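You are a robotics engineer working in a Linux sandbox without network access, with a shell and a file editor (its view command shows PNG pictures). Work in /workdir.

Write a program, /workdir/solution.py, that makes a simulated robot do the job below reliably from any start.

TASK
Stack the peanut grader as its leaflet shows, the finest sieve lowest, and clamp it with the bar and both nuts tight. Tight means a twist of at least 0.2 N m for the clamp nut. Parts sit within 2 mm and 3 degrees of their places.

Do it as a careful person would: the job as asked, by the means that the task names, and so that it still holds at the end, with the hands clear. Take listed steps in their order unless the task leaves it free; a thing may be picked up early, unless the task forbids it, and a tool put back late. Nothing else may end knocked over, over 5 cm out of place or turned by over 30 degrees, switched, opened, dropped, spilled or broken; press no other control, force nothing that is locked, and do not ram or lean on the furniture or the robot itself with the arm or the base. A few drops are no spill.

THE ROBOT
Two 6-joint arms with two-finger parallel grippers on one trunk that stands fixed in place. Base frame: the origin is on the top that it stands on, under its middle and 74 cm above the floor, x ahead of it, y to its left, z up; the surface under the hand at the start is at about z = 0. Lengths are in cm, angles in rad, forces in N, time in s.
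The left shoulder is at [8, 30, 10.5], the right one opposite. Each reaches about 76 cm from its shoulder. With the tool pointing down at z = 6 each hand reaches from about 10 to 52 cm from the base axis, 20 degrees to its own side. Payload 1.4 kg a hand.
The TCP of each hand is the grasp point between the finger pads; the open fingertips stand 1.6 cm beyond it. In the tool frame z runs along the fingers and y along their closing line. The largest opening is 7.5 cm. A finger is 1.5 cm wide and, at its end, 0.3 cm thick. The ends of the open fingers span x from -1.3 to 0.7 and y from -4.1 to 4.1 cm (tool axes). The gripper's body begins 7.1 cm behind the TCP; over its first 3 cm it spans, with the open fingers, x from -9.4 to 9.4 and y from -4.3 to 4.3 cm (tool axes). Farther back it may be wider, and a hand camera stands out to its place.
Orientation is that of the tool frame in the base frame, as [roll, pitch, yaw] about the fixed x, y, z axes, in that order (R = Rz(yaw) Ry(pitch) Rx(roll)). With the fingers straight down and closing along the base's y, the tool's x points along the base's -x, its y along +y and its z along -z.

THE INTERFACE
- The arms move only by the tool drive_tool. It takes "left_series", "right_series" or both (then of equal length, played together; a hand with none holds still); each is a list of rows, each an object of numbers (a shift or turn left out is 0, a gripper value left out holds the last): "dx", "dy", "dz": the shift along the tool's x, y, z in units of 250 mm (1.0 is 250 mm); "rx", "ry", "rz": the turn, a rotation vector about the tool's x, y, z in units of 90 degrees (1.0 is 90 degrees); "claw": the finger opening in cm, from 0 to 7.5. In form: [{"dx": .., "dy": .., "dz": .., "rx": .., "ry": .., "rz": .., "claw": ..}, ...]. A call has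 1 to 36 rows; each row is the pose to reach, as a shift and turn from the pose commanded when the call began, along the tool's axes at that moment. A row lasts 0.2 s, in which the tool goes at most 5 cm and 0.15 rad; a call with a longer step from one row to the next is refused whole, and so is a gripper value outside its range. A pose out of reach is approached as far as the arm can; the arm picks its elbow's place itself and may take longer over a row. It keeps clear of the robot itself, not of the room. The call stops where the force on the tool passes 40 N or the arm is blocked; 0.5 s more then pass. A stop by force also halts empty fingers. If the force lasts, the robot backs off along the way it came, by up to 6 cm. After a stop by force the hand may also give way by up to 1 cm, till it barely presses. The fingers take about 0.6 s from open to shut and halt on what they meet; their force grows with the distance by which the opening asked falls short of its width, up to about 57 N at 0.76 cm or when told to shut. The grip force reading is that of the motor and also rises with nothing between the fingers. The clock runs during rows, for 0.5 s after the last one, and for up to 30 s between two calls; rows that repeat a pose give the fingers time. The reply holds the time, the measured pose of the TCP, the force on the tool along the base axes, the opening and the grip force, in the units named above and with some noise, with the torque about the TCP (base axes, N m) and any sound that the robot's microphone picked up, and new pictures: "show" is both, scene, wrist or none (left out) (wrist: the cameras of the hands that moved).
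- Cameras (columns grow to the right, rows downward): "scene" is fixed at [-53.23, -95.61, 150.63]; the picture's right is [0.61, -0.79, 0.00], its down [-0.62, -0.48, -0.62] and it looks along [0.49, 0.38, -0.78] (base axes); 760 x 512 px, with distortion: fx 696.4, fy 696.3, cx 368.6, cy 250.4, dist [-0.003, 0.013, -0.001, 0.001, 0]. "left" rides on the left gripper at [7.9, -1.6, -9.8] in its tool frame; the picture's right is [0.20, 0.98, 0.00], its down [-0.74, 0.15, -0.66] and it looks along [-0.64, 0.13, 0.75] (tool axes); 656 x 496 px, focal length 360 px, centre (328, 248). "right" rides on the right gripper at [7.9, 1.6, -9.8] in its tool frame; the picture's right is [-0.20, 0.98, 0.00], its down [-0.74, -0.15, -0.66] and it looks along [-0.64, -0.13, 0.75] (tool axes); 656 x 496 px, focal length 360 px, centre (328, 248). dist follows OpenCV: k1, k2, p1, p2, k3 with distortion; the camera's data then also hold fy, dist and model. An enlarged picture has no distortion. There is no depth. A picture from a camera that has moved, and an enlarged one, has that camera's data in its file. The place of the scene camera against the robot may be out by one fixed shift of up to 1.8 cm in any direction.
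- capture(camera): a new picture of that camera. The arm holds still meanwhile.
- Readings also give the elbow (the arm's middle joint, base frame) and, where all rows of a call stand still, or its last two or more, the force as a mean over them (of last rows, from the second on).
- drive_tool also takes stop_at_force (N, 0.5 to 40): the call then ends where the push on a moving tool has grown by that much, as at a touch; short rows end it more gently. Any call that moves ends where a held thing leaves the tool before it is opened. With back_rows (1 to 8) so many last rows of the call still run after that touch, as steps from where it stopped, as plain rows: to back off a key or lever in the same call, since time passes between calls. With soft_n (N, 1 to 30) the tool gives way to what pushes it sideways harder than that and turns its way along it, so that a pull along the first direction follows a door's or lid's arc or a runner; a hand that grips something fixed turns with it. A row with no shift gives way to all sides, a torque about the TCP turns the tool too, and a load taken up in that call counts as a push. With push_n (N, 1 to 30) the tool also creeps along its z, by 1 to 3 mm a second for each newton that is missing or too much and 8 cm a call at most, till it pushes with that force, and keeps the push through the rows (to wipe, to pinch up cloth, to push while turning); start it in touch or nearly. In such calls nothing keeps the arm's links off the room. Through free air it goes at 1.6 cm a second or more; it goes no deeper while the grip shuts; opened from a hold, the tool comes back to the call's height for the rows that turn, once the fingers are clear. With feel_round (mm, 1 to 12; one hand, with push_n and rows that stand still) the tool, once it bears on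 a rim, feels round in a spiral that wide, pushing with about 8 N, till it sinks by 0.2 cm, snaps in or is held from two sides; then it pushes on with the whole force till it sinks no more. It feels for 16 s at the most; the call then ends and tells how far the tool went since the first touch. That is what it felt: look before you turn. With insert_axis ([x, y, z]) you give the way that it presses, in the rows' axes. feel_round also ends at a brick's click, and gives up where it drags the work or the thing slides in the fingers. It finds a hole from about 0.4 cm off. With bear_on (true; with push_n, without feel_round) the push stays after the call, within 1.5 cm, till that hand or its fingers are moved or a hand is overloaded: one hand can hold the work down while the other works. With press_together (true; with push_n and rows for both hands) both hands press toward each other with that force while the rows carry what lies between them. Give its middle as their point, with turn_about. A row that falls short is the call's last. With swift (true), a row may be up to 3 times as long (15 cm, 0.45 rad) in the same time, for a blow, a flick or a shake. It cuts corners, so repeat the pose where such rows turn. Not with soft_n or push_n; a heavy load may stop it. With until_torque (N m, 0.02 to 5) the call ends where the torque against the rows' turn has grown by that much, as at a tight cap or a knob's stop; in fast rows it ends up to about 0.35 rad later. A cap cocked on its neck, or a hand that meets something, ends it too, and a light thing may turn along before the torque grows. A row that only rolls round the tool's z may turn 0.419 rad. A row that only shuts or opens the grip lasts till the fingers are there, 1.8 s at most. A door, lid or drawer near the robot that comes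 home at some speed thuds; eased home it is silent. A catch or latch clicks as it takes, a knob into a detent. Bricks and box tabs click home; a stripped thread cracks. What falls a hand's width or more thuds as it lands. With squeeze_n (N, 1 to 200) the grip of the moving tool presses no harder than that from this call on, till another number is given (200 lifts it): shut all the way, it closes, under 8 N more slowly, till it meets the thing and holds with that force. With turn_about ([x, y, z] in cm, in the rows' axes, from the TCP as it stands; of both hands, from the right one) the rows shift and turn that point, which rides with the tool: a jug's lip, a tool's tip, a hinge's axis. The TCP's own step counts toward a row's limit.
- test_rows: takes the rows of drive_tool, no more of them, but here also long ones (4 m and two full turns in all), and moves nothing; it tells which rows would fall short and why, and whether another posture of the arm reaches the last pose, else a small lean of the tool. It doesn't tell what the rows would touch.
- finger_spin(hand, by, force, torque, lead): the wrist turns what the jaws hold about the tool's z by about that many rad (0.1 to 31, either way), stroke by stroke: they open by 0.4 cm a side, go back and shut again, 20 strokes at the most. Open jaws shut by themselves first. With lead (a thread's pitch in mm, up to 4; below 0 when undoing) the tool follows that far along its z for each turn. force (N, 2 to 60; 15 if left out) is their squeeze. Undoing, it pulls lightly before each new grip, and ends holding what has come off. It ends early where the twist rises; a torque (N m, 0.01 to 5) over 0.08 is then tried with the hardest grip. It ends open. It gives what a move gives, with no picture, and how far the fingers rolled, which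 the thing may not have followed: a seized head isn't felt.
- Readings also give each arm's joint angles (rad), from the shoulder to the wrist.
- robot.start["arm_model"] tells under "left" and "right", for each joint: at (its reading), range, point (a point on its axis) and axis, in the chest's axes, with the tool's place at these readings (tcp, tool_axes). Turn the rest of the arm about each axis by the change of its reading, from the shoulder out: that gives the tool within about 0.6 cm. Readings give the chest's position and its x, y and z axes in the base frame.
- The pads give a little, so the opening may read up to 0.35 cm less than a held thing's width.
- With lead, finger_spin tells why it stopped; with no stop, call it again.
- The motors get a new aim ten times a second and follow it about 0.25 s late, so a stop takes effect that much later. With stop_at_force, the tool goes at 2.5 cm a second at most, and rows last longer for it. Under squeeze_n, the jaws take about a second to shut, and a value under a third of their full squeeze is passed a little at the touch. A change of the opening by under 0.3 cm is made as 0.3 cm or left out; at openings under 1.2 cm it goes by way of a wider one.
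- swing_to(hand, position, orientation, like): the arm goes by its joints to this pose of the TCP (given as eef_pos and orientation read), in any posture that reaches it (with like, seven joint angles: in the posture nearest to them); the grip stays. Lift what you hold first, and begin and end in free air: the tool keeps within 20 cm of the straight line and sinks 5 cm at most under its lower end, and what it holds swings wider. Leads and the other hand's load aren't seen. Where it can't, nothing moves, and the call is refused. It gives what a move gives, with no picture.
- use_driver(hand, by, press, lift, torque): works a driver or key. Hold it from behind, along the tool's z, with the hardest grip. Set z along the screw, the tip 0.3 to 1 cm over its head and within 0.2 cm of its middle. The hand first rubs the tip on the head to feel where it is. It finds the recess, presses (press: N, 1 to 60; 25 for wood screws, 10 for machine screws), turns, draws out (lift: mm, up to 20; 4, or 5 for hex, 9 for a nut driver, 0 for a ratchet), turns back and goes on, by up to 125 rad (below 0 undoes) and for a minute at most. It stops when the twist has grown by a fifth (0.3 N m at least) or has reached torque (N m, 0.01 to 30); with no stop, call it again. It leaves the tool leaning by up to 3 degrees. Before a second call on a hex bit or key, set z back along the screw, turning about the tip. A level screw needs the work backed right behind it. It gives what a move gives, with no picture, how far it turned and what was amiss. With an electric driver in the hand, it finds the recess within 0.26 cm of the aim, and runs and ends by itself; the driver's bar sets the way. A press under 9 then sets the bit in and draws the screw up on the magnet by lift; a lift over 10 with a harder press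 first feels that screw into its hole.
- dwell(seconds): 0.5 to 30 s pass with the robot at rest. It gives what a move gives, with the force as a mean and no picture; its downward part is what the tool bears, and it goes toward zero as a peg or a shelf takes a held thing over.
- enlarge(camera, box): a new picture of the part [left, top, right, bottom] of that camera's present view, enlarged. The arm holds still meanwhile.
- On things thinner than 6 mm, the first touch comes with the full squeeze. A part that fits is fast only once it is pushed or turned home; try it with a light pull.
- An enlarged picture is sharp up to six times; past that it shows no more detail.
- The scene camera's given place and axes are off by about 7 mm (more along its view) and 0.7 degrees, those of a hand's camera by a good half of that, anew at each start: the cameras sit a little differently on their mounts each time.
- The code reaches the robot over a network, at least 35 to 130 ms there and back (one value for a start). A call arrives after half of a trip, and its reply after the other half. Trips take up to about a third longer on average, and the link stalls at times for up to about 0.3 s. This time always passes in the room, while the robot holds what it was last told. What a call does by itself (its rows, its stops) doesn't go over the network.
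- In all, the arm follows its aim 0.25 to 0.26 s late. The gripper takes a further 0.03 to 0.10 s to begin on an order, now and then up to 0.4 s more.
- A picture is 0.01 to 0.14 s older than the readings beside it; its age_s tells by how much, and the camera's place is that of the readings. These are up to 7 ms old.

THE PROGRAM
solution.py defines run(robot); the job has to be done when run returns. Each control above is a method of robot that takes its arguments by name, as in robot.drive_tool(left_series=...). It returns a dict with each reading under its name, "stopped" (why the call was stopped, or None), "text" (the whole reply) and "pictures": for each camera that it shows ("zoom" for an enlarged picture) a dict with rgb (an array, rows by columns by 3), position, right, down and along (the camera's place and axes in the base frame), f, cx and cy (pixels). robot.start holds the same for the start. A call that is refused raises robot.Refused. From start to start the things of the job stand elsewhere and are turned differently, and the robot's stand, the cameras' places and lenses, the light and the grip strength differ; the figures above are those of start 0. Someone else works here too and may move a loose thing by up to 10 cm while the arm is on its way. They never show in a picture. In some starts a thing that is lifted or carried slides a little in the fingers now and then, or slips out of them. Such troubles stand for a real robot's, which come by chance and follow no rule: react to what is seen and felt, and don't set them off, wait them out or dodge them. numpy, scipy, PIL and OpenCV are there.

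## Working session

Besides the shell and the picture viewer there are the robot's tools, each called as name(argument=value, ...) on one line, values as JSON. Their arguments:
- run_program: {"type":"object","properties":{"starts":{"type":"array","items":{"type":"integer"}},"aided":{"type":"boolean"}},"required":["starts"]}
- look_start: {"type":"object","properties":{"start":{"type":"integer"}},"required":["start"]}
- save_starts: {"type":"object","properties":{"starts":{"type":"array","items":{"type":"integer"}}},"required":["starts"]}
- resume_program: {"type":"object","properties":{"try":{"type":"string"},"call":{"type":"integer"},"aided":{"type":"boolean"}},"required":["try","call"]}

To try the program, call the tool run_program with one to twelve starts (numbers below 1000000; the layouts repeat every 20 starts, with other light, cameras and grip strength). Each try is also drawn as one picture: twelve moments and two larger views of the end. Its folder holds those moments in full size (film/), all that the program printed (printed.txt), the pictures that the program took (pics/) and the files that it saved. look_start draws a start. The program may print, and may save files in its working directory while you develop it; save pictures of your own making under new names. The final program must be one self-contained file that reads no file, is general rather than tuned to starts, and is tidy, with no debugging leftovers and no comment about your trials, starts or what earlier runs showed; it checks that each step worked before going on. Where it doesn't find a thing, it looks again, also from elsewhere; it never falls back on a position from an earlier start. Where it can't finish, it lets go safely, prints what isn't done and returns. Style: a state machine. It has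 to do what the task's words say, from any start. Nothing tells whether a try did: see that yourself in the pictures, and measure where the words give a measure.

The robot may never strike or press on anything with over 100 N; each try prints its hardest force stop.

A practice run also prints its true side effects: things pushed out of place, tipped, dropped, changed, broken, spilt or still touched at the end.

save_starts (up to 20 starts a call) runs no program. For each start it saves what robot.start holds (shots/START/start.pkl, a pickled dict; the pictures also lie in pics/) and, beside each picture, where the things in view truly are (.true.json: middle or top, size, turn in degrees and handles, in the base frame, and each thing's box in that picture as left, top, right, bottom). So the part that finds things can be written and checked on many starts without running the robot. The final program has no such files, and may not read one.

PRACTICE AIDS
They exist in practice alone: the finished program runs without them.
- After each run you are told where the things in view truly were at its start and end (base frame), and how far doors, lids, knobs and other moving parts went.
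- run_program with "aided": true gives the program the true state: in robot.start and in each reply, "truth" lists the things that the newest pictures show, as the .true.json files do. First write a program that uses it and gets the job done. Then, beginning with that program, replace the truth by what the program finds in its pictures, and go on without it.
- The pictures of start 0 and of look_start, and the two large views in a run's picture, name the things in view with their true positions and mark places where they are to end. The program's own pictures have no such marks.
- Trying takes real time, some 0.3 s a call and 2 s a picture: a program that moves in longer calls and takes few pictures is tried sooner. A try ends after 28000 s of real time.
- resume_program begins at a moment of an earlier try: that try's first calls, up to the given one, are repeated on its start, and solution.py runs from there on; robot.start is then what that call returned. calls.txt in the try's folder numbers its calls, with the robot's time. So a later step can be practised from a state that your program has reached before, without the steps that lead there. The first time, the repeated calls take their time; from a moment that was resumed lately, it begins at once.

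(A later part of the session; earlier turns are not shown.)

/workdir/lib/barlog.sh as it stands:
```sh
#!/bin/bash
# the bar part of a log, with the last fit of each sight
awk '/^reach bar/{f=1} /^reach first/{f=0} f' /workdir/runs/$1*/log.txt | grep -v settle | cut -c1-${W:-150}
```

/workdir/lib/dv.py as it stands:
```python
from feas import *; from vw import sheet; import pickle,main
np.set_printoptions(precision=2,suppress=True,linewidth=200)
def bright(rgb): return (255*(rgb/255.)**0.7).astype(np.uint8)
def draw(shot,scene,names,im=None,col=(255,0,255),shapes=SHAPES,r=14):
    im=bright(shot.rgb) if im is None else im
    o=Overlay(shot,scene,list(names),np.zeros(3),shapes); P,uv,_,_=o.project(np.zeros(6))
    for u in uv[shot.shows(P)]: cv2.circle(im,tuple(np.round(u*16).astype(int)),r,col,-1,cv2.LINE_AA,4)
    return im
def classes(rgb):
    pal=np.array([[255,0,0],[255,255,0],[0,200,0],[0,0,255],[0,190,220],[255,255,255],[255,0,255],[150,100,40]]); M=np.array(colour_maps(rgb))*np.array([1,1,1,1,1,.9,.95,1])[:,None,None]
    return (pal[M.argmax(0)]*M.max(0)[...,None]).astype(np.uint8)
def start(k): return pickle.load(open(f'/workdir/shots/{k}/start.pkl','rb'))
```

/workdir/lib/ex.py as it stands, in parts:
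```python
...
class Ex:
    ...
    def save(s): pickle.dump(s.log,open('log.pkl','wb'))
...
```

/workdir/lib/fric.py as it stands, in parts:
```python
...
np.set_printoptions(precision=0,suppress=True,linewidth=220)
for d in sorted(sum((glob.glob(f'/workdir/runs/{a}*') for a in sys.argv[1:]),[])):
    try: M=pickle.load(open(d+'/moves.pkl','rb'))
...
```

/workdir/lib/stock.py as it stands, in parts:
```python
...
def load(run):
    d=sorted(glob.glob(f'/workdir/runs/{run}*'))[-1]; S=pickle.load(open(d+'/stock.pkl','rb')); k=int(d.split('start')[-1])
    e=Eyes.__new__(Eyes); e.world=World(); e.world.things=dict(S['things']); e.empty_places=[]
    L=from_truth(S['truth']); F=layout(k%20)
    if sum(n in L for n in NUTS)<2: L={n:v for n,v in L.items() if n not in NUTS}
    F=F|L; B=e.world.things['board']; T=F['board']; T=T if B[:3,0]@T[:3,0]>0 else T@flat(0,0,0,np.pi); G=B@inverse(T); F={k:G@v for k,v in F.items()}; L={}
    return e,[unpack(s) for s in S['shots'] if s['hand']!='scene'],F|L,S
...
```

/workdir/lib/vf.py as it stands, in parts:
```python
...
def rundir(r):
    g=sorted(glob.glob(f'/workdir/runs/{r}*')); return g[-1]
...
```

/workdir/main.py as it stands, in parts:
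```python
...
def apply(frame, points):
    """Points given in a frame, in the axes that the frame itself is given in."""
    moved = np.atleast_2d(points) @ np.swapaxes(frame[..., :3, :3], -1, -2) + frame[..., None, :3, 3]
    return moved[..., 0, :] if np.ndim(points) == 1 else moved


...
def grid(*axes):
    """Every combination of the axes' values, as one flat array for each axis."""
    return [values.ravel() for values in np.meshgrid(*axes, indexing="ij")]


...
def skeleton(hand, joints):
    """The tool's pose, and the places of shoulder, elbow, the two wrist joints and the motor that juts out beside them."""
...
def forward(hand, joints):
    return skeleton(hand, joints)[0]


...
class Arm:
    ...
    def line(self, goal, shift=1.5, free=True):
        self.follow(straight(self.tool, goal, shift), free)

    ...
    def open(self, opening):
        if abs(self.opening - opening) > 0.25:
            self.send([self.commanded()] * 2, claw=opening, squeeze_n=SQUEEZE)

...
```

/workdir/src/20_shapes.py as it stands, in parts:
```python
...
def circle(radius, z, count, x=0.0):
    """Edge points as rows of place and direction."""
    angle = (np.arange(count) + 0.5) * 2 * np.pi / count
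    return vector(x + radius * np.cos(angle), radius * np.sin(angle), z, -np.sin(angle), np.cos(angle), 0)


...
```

View /workdir/runs/037_start10/film.png

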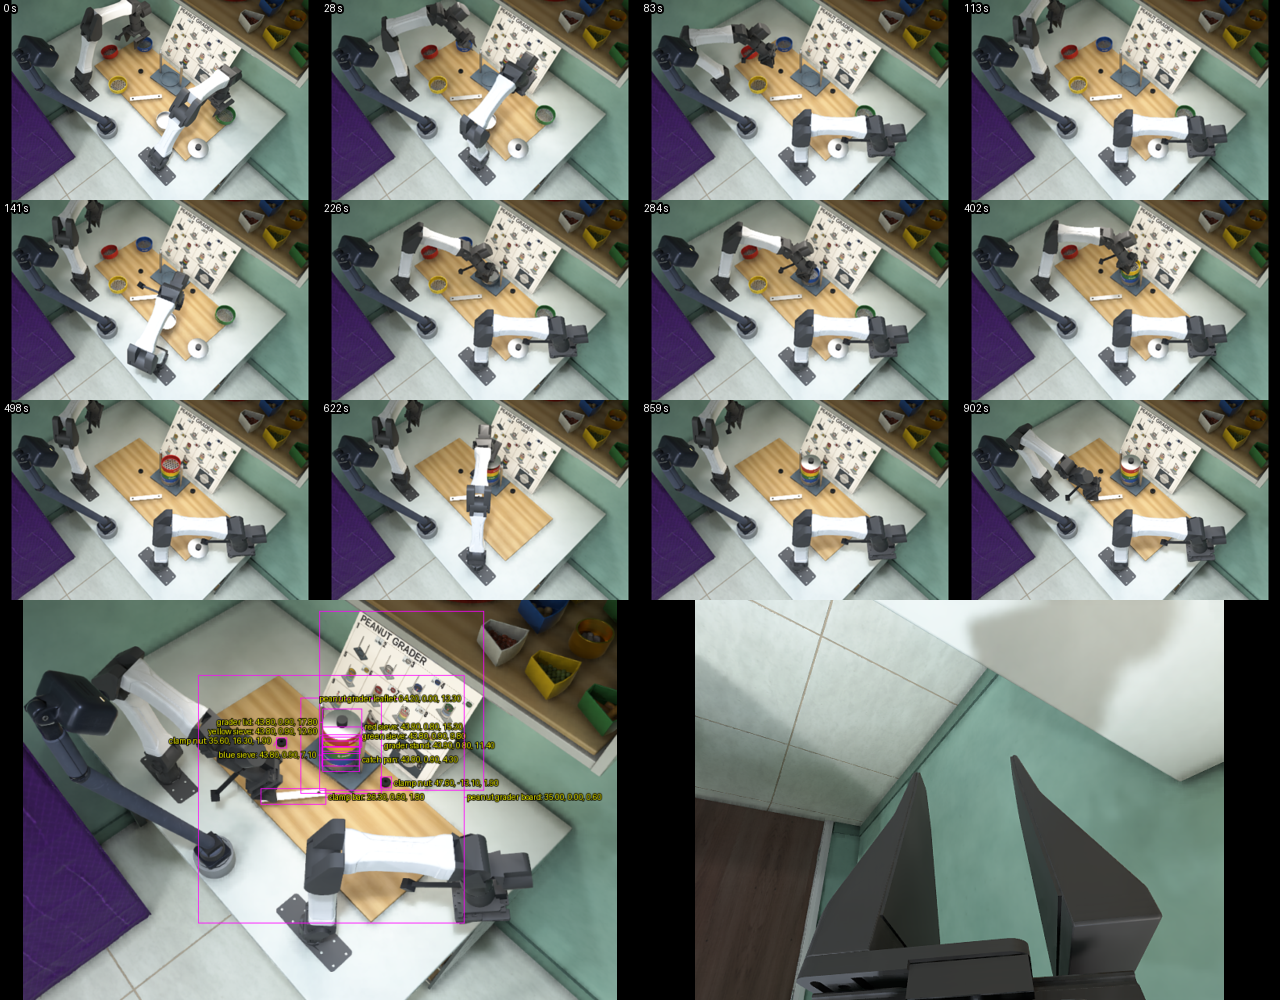

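```bash
cd /workdir; for s in 0 8; do echo == $s; W=170 lib/barlog.sh 037_start$s | grep -v "^        fit" | head -60; done; grep -h "\[[0-9]* [a-z_]*\]" runs/037_start{0,8,2}/log.txt | cut -c1-200 | head -20
```

```text
== 0
reach bar [324] t=627 cpu=73 real=799
    plan bar right lean 35 side -1.0 pick 89 place [-21.49  35.  ] final False goal [ 36.88 -25.52  19.15] slant 0
grasp bar [327] t=634 cpu=74 real=804
    shut [331] 2.31
carry bar [333] t=643 cpu=74 real=815
    sight [335] [ 0.25  0.11 -2.02] [-0.11 -1.53  0.58] load [-1.87  0.    3.58] F [-3.9, -3.3, -7.1] TRUE [ 0.11 -0.3  19.85] tilt 0
align bar [335] t=650 cpu=75 real=823
    sight [336] [ 0.25  0.1  -2.04] [-0.04 -1.58  0.54] load [-1.87  0.    3.59] F [-3.0, -2.0, -6.2] TRUE [ 0.11 -0.3  19.85] tilt 0
    sight [341] [ 0.   -0.06 -0.37] [ 0.01 -0.11 -0.02] load [-1.86 -0.    3.58] F [-0.5, -0.3, -4.6] TRUE [ 0.   -0.1  18.25] tilt 0
lower bar [341] t=657 cpu=75 real=833
    sight [343] [-0.02 -0.02 -0.03] [ 0.16  0.67 -0.34] load [-1.87 -0.01  3.57] F [2.0, 3.8, 4.7] TRUE [ 0.   -0.1  17.95] tilt 0
    relax [343] twist -0.07 F [2.0, 3.8, 4.7] grip 56.8
release bar [344] t=661 cpu=75 real=842
reach bar [347] t=665 cpu=76 real=846
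    plan bar left lean 75 side -1.0 pick -21 place [-91.44  75.  ] final True goal [ 36.96 -25.54  19.2 ] slant 0
grasp bar [351] t=678 cpu=76 real=854
    shut [357] 2.35
carry bar [359] t=689 cpu=76 real=866
    sight [361] [-3.03 -0.23 -2.6 ] [-2.11 -1.48 -1.96] load [-0.54 -0.04  3.89] F [-0.7, 1.8, -0.3] TRUE [-0.25  2.99 20.45] tilt 4
align bar [361] t=694 cpu=77 real=873
    sight [362] [-3.04 -0.17 -2.59] [-2.27 -1.56 -1.89] load [-0.58 -0.03  3.94] F [-2.5, 1.3, -0.7] TRUE [-0.25  2.99 20.45] tilt 4
    sight [369] [-2.47 -0.04 -2.44] [-1.33 -0.83 -0.05] load [-0.58 -0.03  3.94] F [3.8, -3.3, -2.7] TRUE [-0.08  2.4  20.25] tilt 0
    sight [376] [-2.41  0.09 -2.81] [-1.14 -0.43  0.04] load [-0.58 -0.03  3.94] F [6.0, -6.2, 0.3] TRUE [ 0.02  2.4  20.65] tilt 0
    sight [383] [-2.45  0.18 -3.08] [-0.33 -0.12  0.23] load [-0.58 -0.02  3.94] F [5.9, -5.5, -0.4] TRUE [ 0.12  2.41 20.95] tilt 0
    sight [389] [-2.49  0.1  -3.23] [-0.09 -0.18  0.05] load [-0.57 -0.02  3.93] F [2.3, -2.6, -1.1] TRUE [ 0.02  2.4  21.05] tilt 0
thread bar [389] t=728 cpu=78 real=912
    sight [397] [-1.93 -0.36 -2.09] [-0.73  0.35 -2.62] load [-0.57 -0.02  3.94] F [8.9, -7.7, 0.1] TRUE [-0.36  1.79 19.95] tilt 0
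    sight [404] [-1.93 -0.46 -2.15] [-0.55  0.63 -2.7 ] load [-0.57 -0.02  3.95] F [9.1, -7.7, -1.1] TRUE [-0.47  1.88 19.95] tilt 0
    sight [411] [-2.01 -0.71 -2.17] [-0.85  0.1  -3.36] load [-0.57 -0.03  3.94] F [3.8, -2.8, -3.4] TRUE [-0.77  1.87 19.95] tilt 0
    sight [413] [-1.93 -0.4  -2.3 ] [ 0.83  1.63 -2.7 ] load [-0.57 -0.02  3.95] F [9.0, -5.6, 2.2] TRUE [-0.46  1.78 20.15] tilt 0
feel_for_studs bar [413] t=759 cpu=79 real=1021
    relax [413] twist -0.08 F [9.0, -5.6, 2.2] grip 57.4
      [415 drive_tool] None the left tool went since the first touch: [0.29, 0.45, 0.68]
    felt [415] t=779
    sight [417] [-2.04 -0.48 -3.92] [12.38 10.12  0.28] load [-0.58 -0.01  3.95] F [-0.6, 0.2, -0.3] TRUE [-0.51  1.88 21.77] tilt 15
    relax [417] twist 0.03 F [-0.6, 0.2, -0.3] grip 56.8
      [419 drive_tool] None the left tool went since the first touch: [2.86, 0.41, -4.65]
    felt [419] t=803
    sight [421] [-4.54 -0.76  0.1 ] [15.83 12.63  2.06] load [-0.56 -0.01  4.02] F [-0.4, -0.6, -0.1] TRUE [-1.05  4.44 17.69] tilt 20
release bar [421] t=804 cpu=79 real=1176
      [422 drive_tool] None heard: thud
inspect bar [423] t=808 cpu=79 real=1184
    placed [425] bar None TRUE [-1.89 14.04 -0.05] tilt 0
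    placed [428] bar None TRUE [-1.89 14.04 -0.05] tilt 0
find bar [428] t=824 cpu=80 real=1194
reach bar [436] t=848 cpu=81 real=1210
    plan bar right lean 40 side -1.0 pick 73 place [-31.62  40.  ] final False goal [ 37.05 -25.58  19.15] slant 0
grasp bar [439] t=863 cpu=82 real=1220
    shut [443] 2.31
carry bar [445] t=871 cpu=82 real=1230
    sight [447] [ 0.22 -0.14 -1.81] [ 0.19 -1.7  -0.61] load [-1.43  0.02  4.  ] F [-0.5, 1.3, 0.1] TRUE [-0.19 -0.31 19.65] tilt 0
align bar [447] t=879 cpu=83 real=1238
    sight [448] [ 0.22 -0.13 -1.8 ] [ 0.16 -1.79 -0.58] load [-1.44  0.02  4.01] F [-0.5, -0.4, 0.1] TRUE [-0.19 -0.31 19.55] tilt 0
    sight [453] [ 0.07  0.03 -0.36] [ 0.02 -0.34  0.03] load [-1.43  0.02  4.01] F [1.5, 1.8, -1.6] TRUE [ 0.01 -0.2  18.15] tilt 0
lower bar [453] t=886 cpu=84 real=1246
    sight [455] [-0.02  0.01 -0.11] [-0.41  0.68 -0.03] load [-1.45  0.01  4.03] F [2.6, 2.9, 5.0] TRUE [ 0.   -0.1  17.95] tilt 0
    relax [455] twist -0.01 F [2.6, 2.9, 5.0] grip 56.7
release bar [456] t=890 cpu=84 real=1255
reach bar [459] t=894 cpu=84 real=1259
    plan bar left lean 75 side -1.0 pick -32 place [-91.79  75.  ] final True goal [ 37.02 -25.61  19.2 ] slant 0
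== 8
reach bar [259] t=510 cpu=72 real=649
    plan bar left lean 40 side -1.0 pick -17 place [-2.19 40.  ] final False goal [45.35  5.45 19.15] slant 0
grasp bar [262] t=518 cpu=72 real=655
    shut [267] 2.32
carry bar [269] t=528 cpu=73 real=667
    sight [271] [ 0.33  0.08 -2.4 ] [-0.13 -0.84  0.17] load [-1.77 -0.    3.68] F [-4.4, 4.6, -6.4] TRUE [ 0.01 -0.6  20.35] tilt 0
align bar [271] t=534 cpu=73 real=675
    sight [272] [ 0.33  0.09 -2.4 ] [-0.16 -0.68  0.05] load [-1.77 -0.01  3.67] F [-4.8, 4.6, -6.7] TRUE [ 0.01 -0.6  20.35] tilt 0
    sight [279] [ 0.03  0.1  -0.35] [-0.13  0.17  0.05] load [-1.79 -0.02  3.66] F [0.1, -0.5, -3.1] TRUE [ 0.01 -0.3  18.25] tilt 0
lower bar [279] t=543 cpu=74 real=689
    sight [281] [0.1  0.02 0.04] [-0.14  0.18 -0.04] load [-1.79 -0.01  3.66] F [4.9, -5.7, 5.6] TRUE [-0.09 -0.4  17.95] tilt 0
    relax [281] twist 0.06 F [4.9, -5.7, 5.6] grip 51.4
release bar [282] t=547 cpu=74 real=699
reach bar [285] t=551 cpu=75 real=704
    plan bar right lean 65 side -1.0 pick -4 place [87.55 65.  ] final True goal [45.4   5.39 19.2 ] slant 0
grasp bar [289] t=565 cpu=75 real=712
    shut [293] 2.35
carry bar [295] t=573 cpu=75 real=721
    sight [297] [-2.2   0.01 -3.68] [ 0.63 -0.9   0.43] load [-1.55 -0.1   3.76] F [-9.9, -2.6, -7.4] TRUE [-0.04  2.2  21.55] tilt 0
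align bar [297] t=580 cpu=76 real=729
    sight [298] [-2.28 -0.42 -3.69] [ 0.72 -0.35  0.34] load [-1.66 -0.16  3.92] F [-10.8, -0.9, -6.6] TRUE [-0.04  2.2  21.55] tilt 0
    sight [305] [-2.36  0.51 -2.99] [ 0.2  -0.87 -0.5 ] load [-1.63 -0.1   3.91] F [-6.2, -2.0, -3.9] TRUE [ 0.46  2.31 20.85] tilt 0
    sight [312] [-2.71  0.07 -3.35] [ 0.09 -0.64  0.28] load [-1.64 -0.11  3.88] F [1.1, 0.1, -0.1] TRUE [ 0.15  2.7  21.15] tilt 0
thread bar [312] t=597 cpu=77 real=751
  TROUBLE the right hand is held back
recover bar [313] t=600 cpu=77 real=756
carry bar [315] t=602 cpu=77 real=761
    sight [317] [-2.34  0.03 -3.39] [ 1.24 -1.4  -0.23] load [-1.59 -0.06  3.93] F [0.2, 0.3, 1.7] TRUE [ 0.06  2.4  21.25] tilt 0
align bar [317] t=604 cpu=77 real=764
    sight [318] [-2.37  0.04 -3.42] [ 0.8  -1.54  0.11] load [-1.63 -0.11  3.89] F [0.3, 0.1, 1.8] TRUE [ 0.16  2.4  21.25] tilt 0
    sight [324] [-2.54  0.09 -3.08] [ 0.6  -0.16 -0.5 ] load [-1.6  -0.06  3.93] F [-2.7, -0.6, -4.1] TRUE [ 0.16  2.5  20.95] tilt 0
    sight [330] [-2.6   0.13 -3.34] [-0.59  0.13  0.52] load [-1.59 -0.09  3.85] F [6.9, 2.0, 0.7] TRUE [ 0.15  2.6  21.25] tilt 0
thread bar [330] t=620 cpu=78 real=784
    sight [338] [-1.24  0.8  -2.24] [1.77 0.27 1.83] load [-1.56 -0.06  3.85] F [10.0, 2.9, 0.1] TRUE [ 0.68  1.21 20.15] tilt 0
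    sight [345] [-1.17  0.79 -2.28] [1.37 0.91 2.22] load [-1.54 -0.05  3.86] F [6.4, 1.9, -2.0] TRUE [ 0.68  1.21 20.15] tilt 0
    sight [352] [-1.15  0.87 -2.34] [1.61 0.85 2.46] load [-1.53 -0.04  3.86] F [1.9, 0.7, -0.9] TRUE [ 0.78  1.11 20.25] tilt 0
    sight [354] [-0.86 -0.12 -2.73] [-2.59  1.98  1.65] load [-1.71 -0.26  3.71] F [4.8, 0.8, 3.1] TRUE [-0.21  0.6  20.35] tilt 0
feel_for_studs bar [354] t=649 cpu=80 real=874
    relax [354] twist -0.12 F [4.8, 0.8, 3.1] grip 51.5
      [356 drive_tool] None the right tool went since the first touch: [-0.12, 0.26, -0.12]
    felt [356] t=668
    sight [358] [-0.21 -0.34 -2.57] [ 0.09  7.78 -4.98] load [-1.19 -0.1   3.92] F [-0.5, -0.1, 0.7] TRUE [-0.48  0.09 20.36] tilt 8
    relax [358] twist 0.06 F [-0.5, -0.1, 0.7] grip 50.6
      [360 drive_tool] None the right tool went since the first touch: [-0.94, 0.76, -0.33]
    felt [360] t=688
    sight [362] [ 0.87 -1.51 -2.32] [ 1.84 17.53 -6.8 ] load [-0.85 -0.06  3.9 ] F [0.1, -1.0, 0.0] TRUE [-1.47 -1.04 19.98] tilt 18
align bar [363] t=692 cpu=80 real=1008
    sight [364] [ 0.89 -1.4  -5.09] [ 3.06 15.77 -6.97] load [-0.79 -0.04  3.91] F [-4.1, -1.0, -4.8] TRUE [-1.46 -1.14 22.98] tilt 17
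    sight [371] [-2.53 -0.02 -3.33] [-0.12  0.48  0.5 ] load [-0.78 -0.04  3.91] F [1.7, -0.5, 0.9] TRUE [ 0.06  2.4  21.15] tilt 0
thread bar [371] t=702 cpu=81 real=1019
    sight [379] [-0.08  0.08 -3.27] [-0.29  0.16 -0.22] load [-0.78 -0.04  3.91] F [2.3, -0.3, 1.4] TRUE [ 0.3   0.01 21.05] tilt 0
  TROUBLE the bar is not in the hand
recover bar [386] t=720 cpu=81 real=1047
carry bar [388] t=723 cpu=82 real=1050
    sight [390] [-2.6   0.09 -3.74] [ 0.4  -0.93  0.87] load [-0.77 -0.03  3.91] F [-7.0, -2.5, -4.4] TRUE [ 0.16  2.5  21.55] tilt 0
align bar [390] t=726 cpu=82 real=1053
    sight [391] [-2.62  0.09 -3.76] [ 0.36 -0.95  0.93] load [-0.77 -0.03  3.9 ] F [-6.6, -1.7, -3.9] TRUE [ 0.16  2.5  21.55] tilt 0
    sight [397] [-2.58 -0.04 -3.19] [ 0.54  0.05 -0.02] load [-0.76 -0.03  3.9 ] F [-5.4, -1.3, -3.0] TRUE [ 0.06  2.4  21.05] tilt 0
thread bar [397] t=733 cpu=82 real=1061
  TROUBLE the bar is not in the hand
      [415 drive_tool] None the left tool went since the first touch: [0.29, 0.45, 0.68]
      [419 drive_tool] None the left tool went since the first touch: [2.86, 0.41, -4.65]
      [422 drive_tool] None heard: thud
      [562 drive_tool] None the left tool went since the first touch: [-0.14, -0.1, 0.44]
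      [566 drive_tool] None the left tool went since the first touch: [5.3, 3.68, -8.24]
      [733 drive_tool] None the left tool went since the first touch: [0.07, 0.16, 0.53]
      [737 drive_tool] None the left tool went since the first touch: [4.68, 3.35, -7.61]
      [356 drive_tool] None the right tool went since the first touch: [-0.12, 0.26, -0.12]
      [360 drive_tool] None the right tool went since the first touch: [-0.94, 0.76, -0.33]
      [371 drive_tool] stopped in row 3 (left hand): it sank and bears again, or is held from two sides; the commanded pose is now the measured one the left tool went since the first touch: [0.62, -0.
```

```bash
cd /workdir; cat > lib/mv.py <<'E'
import sys,pickle; sys.path.insert(0,'/workdir/lib')
from vf import *
np.set_printoptions(precision=0,suppress=True,linewidth=200)
d=rundir(sys.argv[1]); M=pickle.load(open(d+'/moves.pkl','rb'))
for n,hand,q0,cmd,q,aim in M:
    if int(sys.argv[2])<=n<=int(sys.argv[3]):
        f=lambda v:' '.join('%4.0f'%(1000*x) for x in v); p=lambda v:' '.join('%5.2f'%x for x in v)
        print(n,hand[0],'%2d'%len(cmd),'S' if aim is not None else ' ','first',f(cmd[0]-q0),'| end',f(cmd[-1]-q),'| moved',f(q-q0),'|',p(forward(hand,q)[:3,3]-forward(hand,q0)[:3,3]))
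print(np.round(q,2).tolist())
E
python lib/mv.py 037_start0 360 398; python lib/mv.py 037_start8 305 333
```

```text
360 l 13   first   14  -35  -35  -54   35  -66 | end    4   13    3   -7  -16  -13 | moved -490  -54   89 -109 -1645 -539 |  6.44  2.39  0.27
361 l  1   first    4   13    3   -7  -16  -13 | end    4   13    2   -6  -16  -13 | moved    0   -0    1   -1    0   -0 |  0.00 -0.00 -0.02
362 l  1   first    4   13    2   -6  -16  -13 | end    4   11    6  -11  -16  -11 | moved   -0    2   -4    5   -1   -2 |  0.00 -0.00 -0.02
363 l  4   first    2  -27   24  -50  -31  -17 | end    3  -29    7  -53  -26  -10 | moved   -2   -4   31  -27  -22  -10 | -0.25  0.04 -0.50
364 l  3 S first    2  -35    4  -55  -36   12 | end    2  -34    1  -41  -20    8 | moved   -0   -1    3  -14  -16    4 | -0.20 -0.10  0.22
365 l  3 S first    1  -39  -16  -55   15    5 | end    2  -41  -11  -50   14    7 | moved   -1    2   -6   -5    1   -2 |  0.19 -0.05  0.21
366 l  3 S first    7  -46   -6  -55   16   10 | end    5  -45   -9  -47   11    9 | moved    3   -2    3   -8    5    1 | -0.03 -0.11  0.09
367 l  3 S first    3  -46   -6  -52  -16    6 | end    3  -44  -10  -41  -16    5 | moved   -0   -2    4  -11   -0    1 |  0.05 -0.03  0.14
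368 l  3 S first    2  -46  -17   14  -18    3 | end    3  -44  -15   -8  -17    5 | moved   -1   -2   -2   23   -1   -3 | -0.14  0.21 -0.18
369 l  1   first    3  -44  -15   -8  -17    5 | end    2  -44  -15   -8  -18    5 | moved    1   -0    0   -0    1    0 | -0.03 -0.02  0.01
370 l  4   first    1  -28   -8  -30  -22   16 | end   -4  -32  -20  -40  -24   16 | moved   -5    1   -2   -1   -0    2 |  0.26  0.12  0.02
371 l  3 S first    8  -38  -12  -55  -28   19 | end    3  -36  -14  -41  -21   18 | moved    5   -1    2  -13   -6    1 | -0.29 -0.26  0.23
372 l  3 S first   -6  -41  -16  -47   14   19 | end   -1  -41  -14  -39   12   16 | moved   -5    0   -2   -8    2    4 |  0.38  0.10  0.21
373 l  3 S first    8  -46   -8  -23    7    9 | end    3  -45   -9  -20    6    9 | moved    6   -2    1   -4    1    1 | -0.26 -0.19  0.11
374 l  3 S first   -6  -46   -5   15    4  -11 | end   -1  -47   -5   -1    5   -9 | moved   -5    1   -1   16   -1   -2 |  0.14  0.27 -0.30
375 l  3 S first    8  -46   -3  -29    3   -5 | end    3  -45   -2  -31    3   -5 | moved    4   -1   -1    1    0    0 | -0.23 -0.13  0.05
376 l  1   first    3  -45   -2  -31    3   -5 | end    3  -45   -2  -31    3   -5 | moved    0   -0    0    0    0    0 | -0.01  0.00  0.01
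377 l  3   first  -11  -31   17  -58  -26   22 | end   -6  -31   -6  -38  -20   14 | moved   -5   -1   23  -21   -6    8 |  0.13  0.17 -0.54
378 l  3 S first   -3  -35  -23  -44  -12    8 | end   -4  -36  -18  -46  -14    8 | moved    0    1   -5    2    2   -0 |  0.04 -0.04  0.11
379 l  3 S first   -2  -41  -24  -53  -16    5 | end   -3  -40  -24  -49  -14    6 | moved    0   -1    0   -5   -2   -1 | -0.01 -0.04  0.13
380 l  3 S first   -2  -45  -30  -53   -8   10 | end   -0  -45  -25  -46   -7    9 | moved   -1   -0   -5   -7   -2    2 |  0.12 -0.04  0.37
381 l  3 S first   -0  -46  -27  -28   -4    5 | end   -2  -46  -22  -29   -6    6 | moved    2   -0   -6    2    2   -1 | -0.02 -0.07  0.23
382 l  3 S first   -1  -46    7  -18   -4    3 | end   -1  -45    2  -16   -4    4 | moved   -0   -1    5   -2    0   -0 | -0.02  0.03 -0.14
383 l  1   first   -1  -45    2  -16   -4    4 | end   -1  -45    3  -16   -4    4 | moved    0    0   -0    0    0    0 | -0.00  0.00  0.01
384 l  3 S first   -7  -46    2  -27   -2   12 | end   -6  -44    1  -28   -3   11 | moved   -1   -2    1    1    1    0 |  0.04  0.07  0.06
385 l  3 S first   -8  -46    0  -32   -2   13 | end   -7  -46    1  -33   -1   14 | moved   -1    0   -1    1   -1   -0 |  0.02  0.02  0.02
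386 l  3 S first   -4  -46    1  -38   -1   16 | end   -4  -46    1  -38   -2   16 | moved    0   -1    0    0    1    0 |  0.00 -0.00  0.02
387 l  3 S first   -6  -46    0  -43   -1   18 | end   -6  -45   -3  -38   -0   17 | moved   -0   -2    4   -5   -1    1 |  0.00  0.02  0.02
388 l  3 S first   -3  -27  -15  -40   -0   10 | end   -4  -29  -12  -41   -1   11 | moved    0    2   -3    2    1   -1 |  0.02 -0.04  0.01
389 l  1   first   -4  -29  -12  -41   -1   11 | end   -4  -28  -13  -39   -1   11 | moved   -0   -0    1   -2   -0    1 |  0.00  0.00  0.01
390 l  7   first   16  -42   36  -46   25   16 | end   19  -50   11  -24  -11   20 | moved   26  -58  127  -68   66    6 | -1.14  0.17 -1.10
391 l  3 S first   13  -46   14   18  -36   26 | end   13  -45   12   19  -36   26 | moved   -0   -1    2   -0    0   -1 | -0.01  0.03 -0.05
392 l  3 S first   13  -46    7   26  -40   32 | end   13  -47   10   21  -38   33 | moved   -0    1   -3    4   -2   -1 | -0.01  0.01  0.02
393 l  3 S first   13  -46   14   25  -40   36 | end   12  -45    9   30  -42   34 | moved    0   -2    5   -5    2    2 |  0.00  0.01 -0.02
394 l  3 S first   13  -46    6   37  -40   36 | end   13  -47   10   31  -38   38 | moved   -1    1   -4    7   -2   -2 |  0.00  0.03  0.02
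395 l  3 S first   13  -46   13   33  -40   36 | end   12  -45   11   35  -42   35 | moved    0   -2    3   -2    2    1 | -0.00  0.02 -0.00
396 l  3 S first   13  -46   12   38  -40   36 | end   13  -47   13   37  -37   36 | moved   -1    1   -1    1   -3   -0 |  0.00  0.01 -0.00
397 l  1   first   13  -47   13   37  -37   36 | end   13  -46   11   39  -39   34 | moved    0   -1    2   -2    2    2 |  0.00  0.01  0.00
398 l  3 S first   13  -46   25  -24  -40   36 | end   13  -42   10   -2  -39   34 | moved   -0   -5   14  -22   -1    2 |  0.02 -0.01  0.05
[-0.78, -0.0, 1.63, 1.25, 1.59, 0.03]
305 r  1   first   -2   13  -27  -24  -20    4 | end   -2   12  -26  -24  -21    3 | moved    1    1   -1   -0    0    1 |  0.00  0.03  0.01
306 r  4   first   11    6  -29  -31   31   24 | end    8  -19  -28  -33    8    8 | moved    8   -3   -3  -11   30   27 |  0.17  0.15  0.09
307 r  3 S first   10  -11  -17  -44  -34  -13 | end    7  -11  -18  -42  -32  -11 | moved    2   -1    2   -2   -2   -2 | -0.08  0.12  0.02
308 r  3 S first    4   -6  -21  -52  -40  -14 | end    5   -9  -17  -37  -31  -12 | moved   -1    2   -4  -15   -8   -2 |  0.25  0.16  0.26
309 r  3 S first    3   -5  -10   13  -36   -7 | end    3   -4  -12   -6  -35   -7 | moved    0   -1    2   19   -1    0 | -0.34 -0.13 -0.21
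310 r  3 S first    2   -3   -7  -30  -38   -4 | end    3   -2   -9  -28  -37   -5 | moved   -1   -1    2   -2   -2    1 |  0.01 -0.01  0.03
311 r  3 S first    2   -1  -20  -39  -39  -11 | end    1   -3  -17  -27  -37  -11 | moved    1    2   -4  -12   -2    0 |  0.21  0.15  0.17
312 r  1   first    1   -3  -17  -27  -37  -11 | end    2   -4  -16  -25  -35  -11 | moved   -1    1   -1   -1   -2   -0 |  0.02  0.01  0.02
313 r  7   first   11  -48   60  -48   19   15 | end   17  -51   19   -2  -20   24 | moved   16 -100  200 -126   53   10 | -1.15 -0.36 -1.40
314 r  7   first    8  -26    9   -1  -10   12 | end    2   10  -16   -3   -6    2 | moved   -1   58 -250  208    6   -2 |  0.05 -0.14  3.77
315 r  1   first    2   10  -16   -3   -6    2 | end    2   10  -16   -3   -6    3 | moved   -0   -0    0    0   -0   -0 |  0.00 -0.01 -0.00
316 r  3   first  -20   58   38  -85  -90  -22 | end   -6    7   17  -46  -39  -13 | moved  -14   51   21  -39  -51   -9 |  0.89  0.34 -2.29
317 r  1   first   -6    7   17  -46  -39  -13 | end   -6    8   14  -42  -38  -14 | moved   -0   -1    3   -4   -1    1 |  0.01  0.02  0.01
318 r  1   first   -6    8   14  -42  -38  -14 | end   -6    8   15  -42  -38  -15 | moved   -0    1   -1    0   -0    1 |  0.01  0.00 -0.01
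319 r  3 S first   -9  -29   42  -55  -40  -18 | end   -6  -23    6  -34  -35  -13 | moved   -3   -6   36  -21   -5   -6 | -0.04 -0.12 -0.71
320 r  3 S first   -4  -33   20  -55  -21   -8 | end   -4  -34   14  -44  -20   -6 | moved   -0    0    6  -11   -1   -2 |  0.11  0.05 -0.11
321 r  3 S first   -2  -44   18  -55  -12    9 | end   -2  -37   -4  -30  -13    5 | moved    0   -7   21  -25    1    4 |  0.09  0.04 -0.16
322 r  3 S first   -1  -42  -31   13   -8    3 | end   -1  -36  -26    7   -8    6 | moved   -0   -7   -5    6    0   -3 | -0.08 -0.06  0.44
323 r  3 S first   -1  -21  -34  -28   -5    4 | end   -1  -21  -27  -26   -5    4 | moved    0   -0   -6   -1   -0   -0 |  0.07  0.06  0.25
324 r  1   first   -1  -21  -27  -26   -5    4 | end   -1  -19  -30  -23   -6    1 | moved    0   -2    3   -4    2    2 |  0.00  0.00  0.02
325 r  3 S first   -1  -30   27  -48   -4   23 | end   -2  -29    6  -35   -4   12 | moved    1   -1   21  -13    0   11 | -0.12  0.03 -0.54
326 r  3 S first   -6  -38    4  -48   -2   19 | end   -3  -38    3  -33   -2   12 | moved   -2   -1    1  -16   -0    7 |  0.26  0.01  0.16
327 r  3 S first   -2  -46    2  -34   -1   14 | end   -2  -40    4  -37   -1   13 | moved    0   -6   -2    2   -0    1 | -0.09 -0.02  0.35
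328 r  3 S first   -1  -45    2  -40   -1    8 | end   -1  -43    4  -41    0    9 | moved   -0   -2   -2    1   -1   -1 | -0.01 -0.02  0.15
329 r  3 S first   -1  -46   13  -45    0   11 | end   -1  -42    8  -39    1   12 | moved    0   -4    6   -6   -0   -1 | -0.02  0.01  0.04
330 r  1   first   -1  -42    8  -39    1   12 | end   -1  -42    8  -39    1   12 | moved    0    0   -1    0    0    0 |  0.00  0.00  0.01
331 r  7   first   11  -41   46  -46   20   13 | end   16  -45    7    5  -15   18 | moved   18  -76  151  -86   49    5 | -1.11 -0.19 -1.24
332 r  3 S first   13  -46  -26   41  -40   24 | end   13  -47  -22   37  -39   26 | moved   -0    1   -3    4   -1   -1 | -0.01 -0.01  0.05
333 r  3 S first   13  -46  -27   55  -40   33 | end   12  -45  -28   55  -41   31 | moved    0   -2    1   -0    1    1 | -0.02 -0.01  0.04
[0.7, 0.06, 1.75, 0.21, 1.46, -0.07]
```

```bash
cd /workdir; awk '/^thread bar \[371/{f=1} /^carry/{if(f)exit} f' runs/037_start8/log.txt | cut -c1-150
```

```text
thread bar [371] t=702 cpu=81 real=1019
        settle 6 calls [-0.4  -0.11  0.81] -> [-0.02  0.07  0.18] [ 0.07 -0.08  0.09]
        fit 799 s129 bar ev 0.35 cl 1.21 m 0.93 seen 0.58 step [ 0.02 -0.01 -0.  ] [-0.03  0.16 -0.21]
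        fit 800 s129 posts+ ev 0.99 cl 1.14 m 0.63 seen 0.58 step [-0.12 -0.18 -0.12] [-0.31  0.36 -0.1 ]
        fit 801 s129 posts+ ev 1.01 cl 1.18 m 0.66 seen 0.58 step [-0.14 -0.23 -0.13] [-0.47  0.45 -0.12]
    sight [379] [-0.08  0.08 -3.27] [-0.29  0.16 -0.22] load [-0.78 -0.04  3.91] F [2.3, -0.3, 1.4] TRUE [ 0.3   0.01 21.05] tilt 0
        settle 6 calls [-0.09  0.08 -0.45] -> [0.01 0.08 0.18] [ 0.22 -0.44  0.01]
        fit 802 s130 bar ev 0.33 cl 1.24 m 0.89 seen 0.63 step [ 0.02  0.02 -0.03] [ 0.21  0.14 -0.21]
        fit 803 s130 bar ev 0.44 cl 1.15 m 0.79 seen 0.56 step [ 0.03  0.02 -0.16] [-1.98  0.32 -0.13]
        fit 804 s130 bar ev 0.42 cl 1.12 m 0.78 seen 0.55 step [ 0.02 -0.01 -0.18] [-1.91  0.43 -0.16]
        fit 805 s130 bar ev 0.43 cl 1.11 m 0.78 seen 0.53 step [ 0.02 -0.01 -0.18] [-1.97  0.42 -0.17]
        fit 806 s130 bar ev 0.43 cl 1.10 m 0.77 seen 0.53 step [ 0.02 -0.01 -0.18] [-1.93  0.39 -0.18]
        fit 807 s130 bar ev 0.28 cl 0.76 m 0.60 seen 0.47 step [ 0.13  1.02 -0.03] [-11.6    0.36   1.31]
        fit 808 s130 bar ev 0.43 cl 1.12 m 0.78 seen 0.54 step [ 0.02 -0.02 -0.19] [-1.96  0.39 -0.18]
  TROUBLE the bar is not in the hand
recover bar [386] t=720 cpu=81 real=1047
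        fit 809 s131 bar ev 0.47 cl 1.59 m 0.95 seen 0.71 step [ 0.02  0.02 -0.04] [ 0.22  0.07 -0.21]
```

```bash
cd /workdir; python lib/vf.py 037_start8 800 802 809 s126
```

```text
(no output)
```

View /workdir/view/a.png

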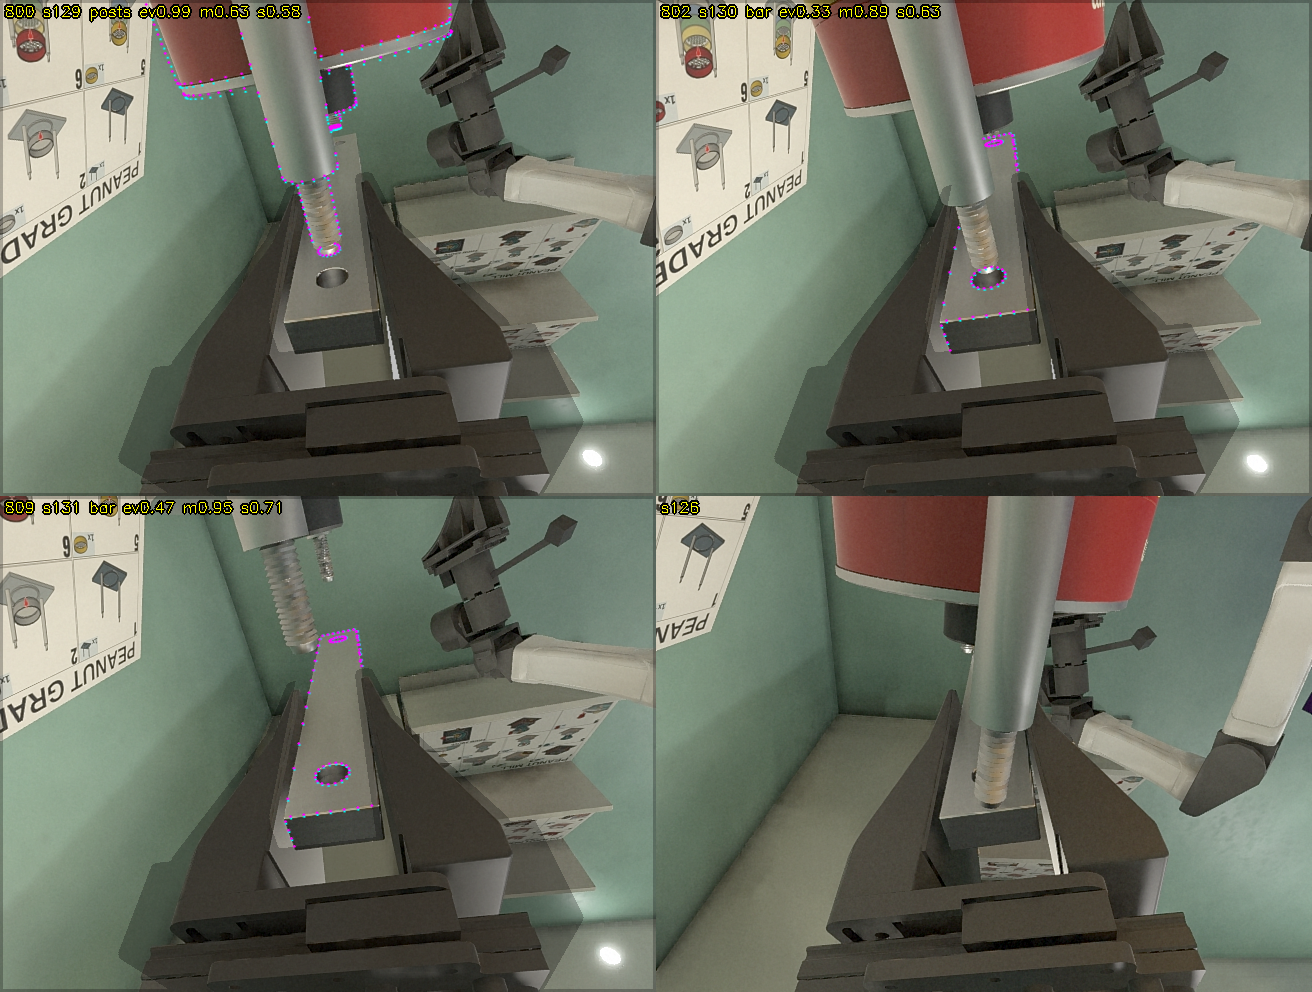

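```bash
cd /workdir; cat > lib/fric2.py <<'E'
import sys,pickle,glob; sys.path.insert(0,'/workdir/lib')
from vf import *
np.set_printoptions(precision=1,suppress=True,linewidth=220)
def U(hand,q):
    tool,p=skeleton(hand,q); z=p[...,2]
    return 1.25*(z[...,0]+z[...,1])/2+0.85*(z[...,1]+z[...,2])/2+0.46*(z[...,2]+z[...,3])/2+0.35*z[...,3]+0.8*apply(tool,np.array([[-3,0,-10.]]))[...,0,2]
def tau(hand,q): return (U(hand,q+1e-4*np.eye(6))-U(hand,q))/1e-4*0.0981
rows=[]
for d in sorted(sum((glob.glob(f'/workdir/runs/{a}*') for a in ('030','031','032','033','036','037')),[])):
    if d.endswith('037_start10'): continue
    try: M=pickle.load(open(d+'/moves.pkl','rb'))
    except Exception: continue
    for n,h,q0,cmd,q,aim in M:
        t=tau(h,q)
        for j in range(6):
            if aim is None and len(cmd)>=6:
                last=cmd[-3,j]-cmd[-6,j]
                if abs(last)>0.012 and last*(q[j]-q0[j])>0 and abs(q[j]-q0[j])>0.04: rows.append((hash(d+h)%100000,j,0,np.sign(last),t[j],cmd[-1,j]-q[j],last,*q))
            elif aim is not None and abs(q[j]-q0[j])>0.004 and j<5: rows.append((hash(d+h)%100000,j,1,np.sign(q[j]-q0[j]),t[j],cmd[-1,j]-q[j],0,*q))
R=np.array(rows); np.save('/tmp/fr.npy',R)
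import matplotlib; matplotlib.use('Agg'); import matplotlib.pyplot as P
f,ax=P.subplots(2,4,figsize=(16,8))
for k in (0,1):
  for j in (1,2,3,4):
    r=R[(R[:,1]==j)&(R[:,2]==k)]; a=ax[k,j-1]; a.scatter(r[:,4],1000*r[:,5],s=3,c=np.where(r[:,3]>0,'r','b')); a.set_ylim(-70,70); a.set_title(f'J{j+1} kind {k}'); a.grid()
P.tight_layout(); P.savefig('/workdir/view/a.png',dpi=85)
E
python lib/fric2.py
```

```text
Traceback (most recent call last):
  File "/workdir/lib/fric2.py", line 21, in <module>
    import matplotlib; matplotlib.use('Agg'); import matplotlib.pyplot as P
    ^^^^^^^^^^^^^^^^^
ModuleNotFoundError: No module named 'matplotlib'
```

View /workdir/view/a.png

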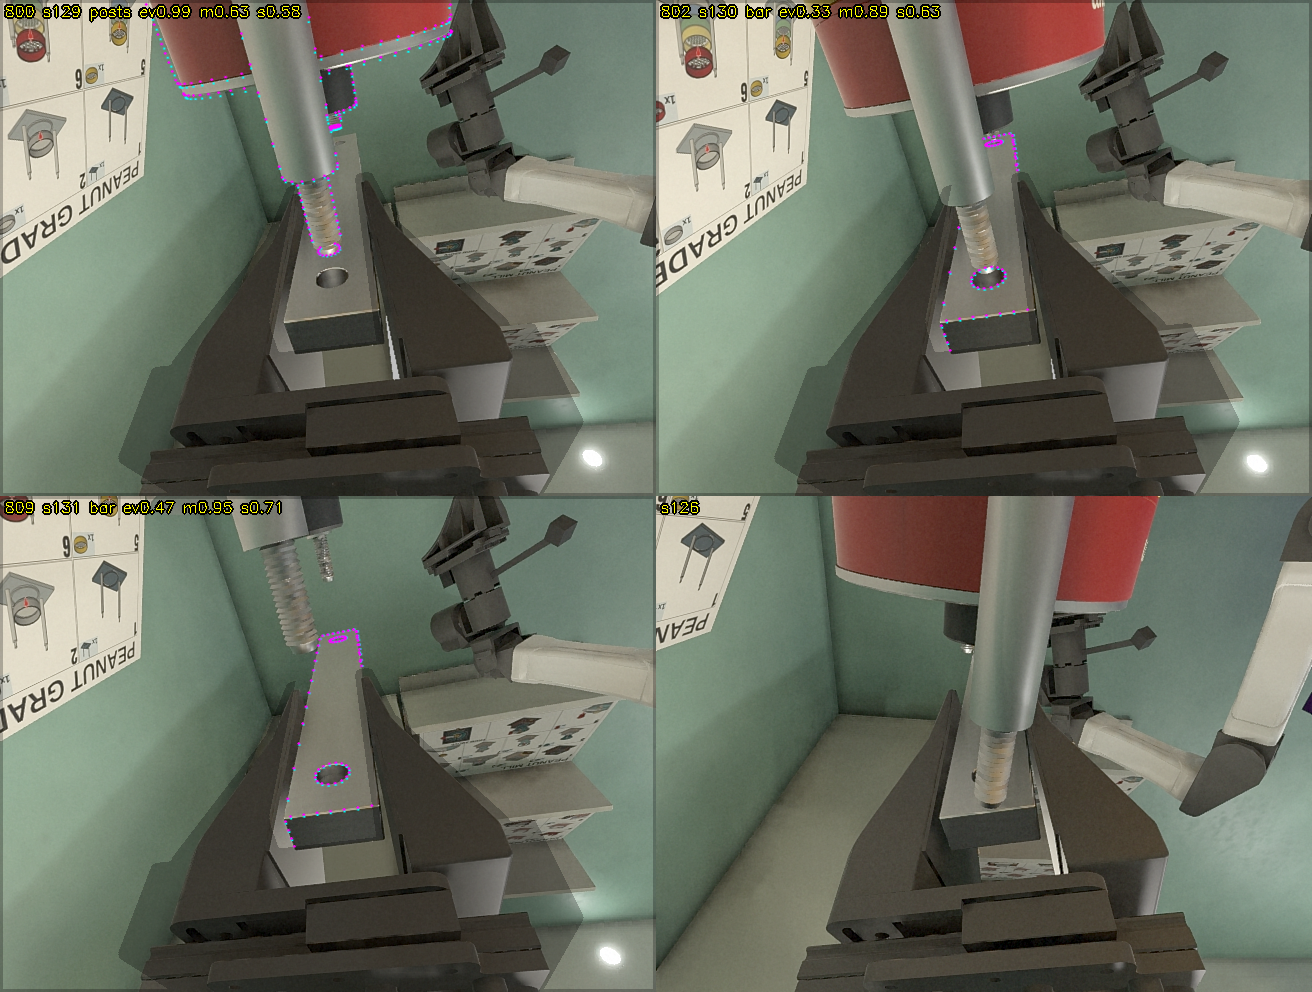

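```bash
cd /workdir; sed -i '/^import matplotlib/,$d' lib/fric2.py; cat >> lib/fric2.py <<'E'
ims=[]
for k in (0,1):
  row=[]
  for j in (1,2,3):
    r=R[(R[:,1]==j)&(R[:,2]==k)]; im=np.full((330,400,3),255,np.uint8); lo,hi=R[R[:,1]==j][:,4].min(),R[R[:,1]==j][:,4].max()
    for y in range(-60,61,20): cv2.line(im,(0,int(165-y*2.3)),(400,int(165-y*2.3)),(200,200,200) if y else (0,0,0))
    for x in r: cv2.circle(im,(int(10+380*(x[4]-lo)/(hi-lo)),int(165-2300*x[5])),1,(0,0,255) if x[3]>0 else (255,0,0),-1)
    cv2.putText(im,f'J{j+1} k{k} tau {lo:.1f}..{hi:.1f}',(5,15),0,.5,(0,0,0)); row.append(im)
  ims.append(np.hstack(row))
cv2.imwrite('/workdir/view/a.png',np.vstack(ims))
E
python lib/fric2.py
```

```text
(no output)
```

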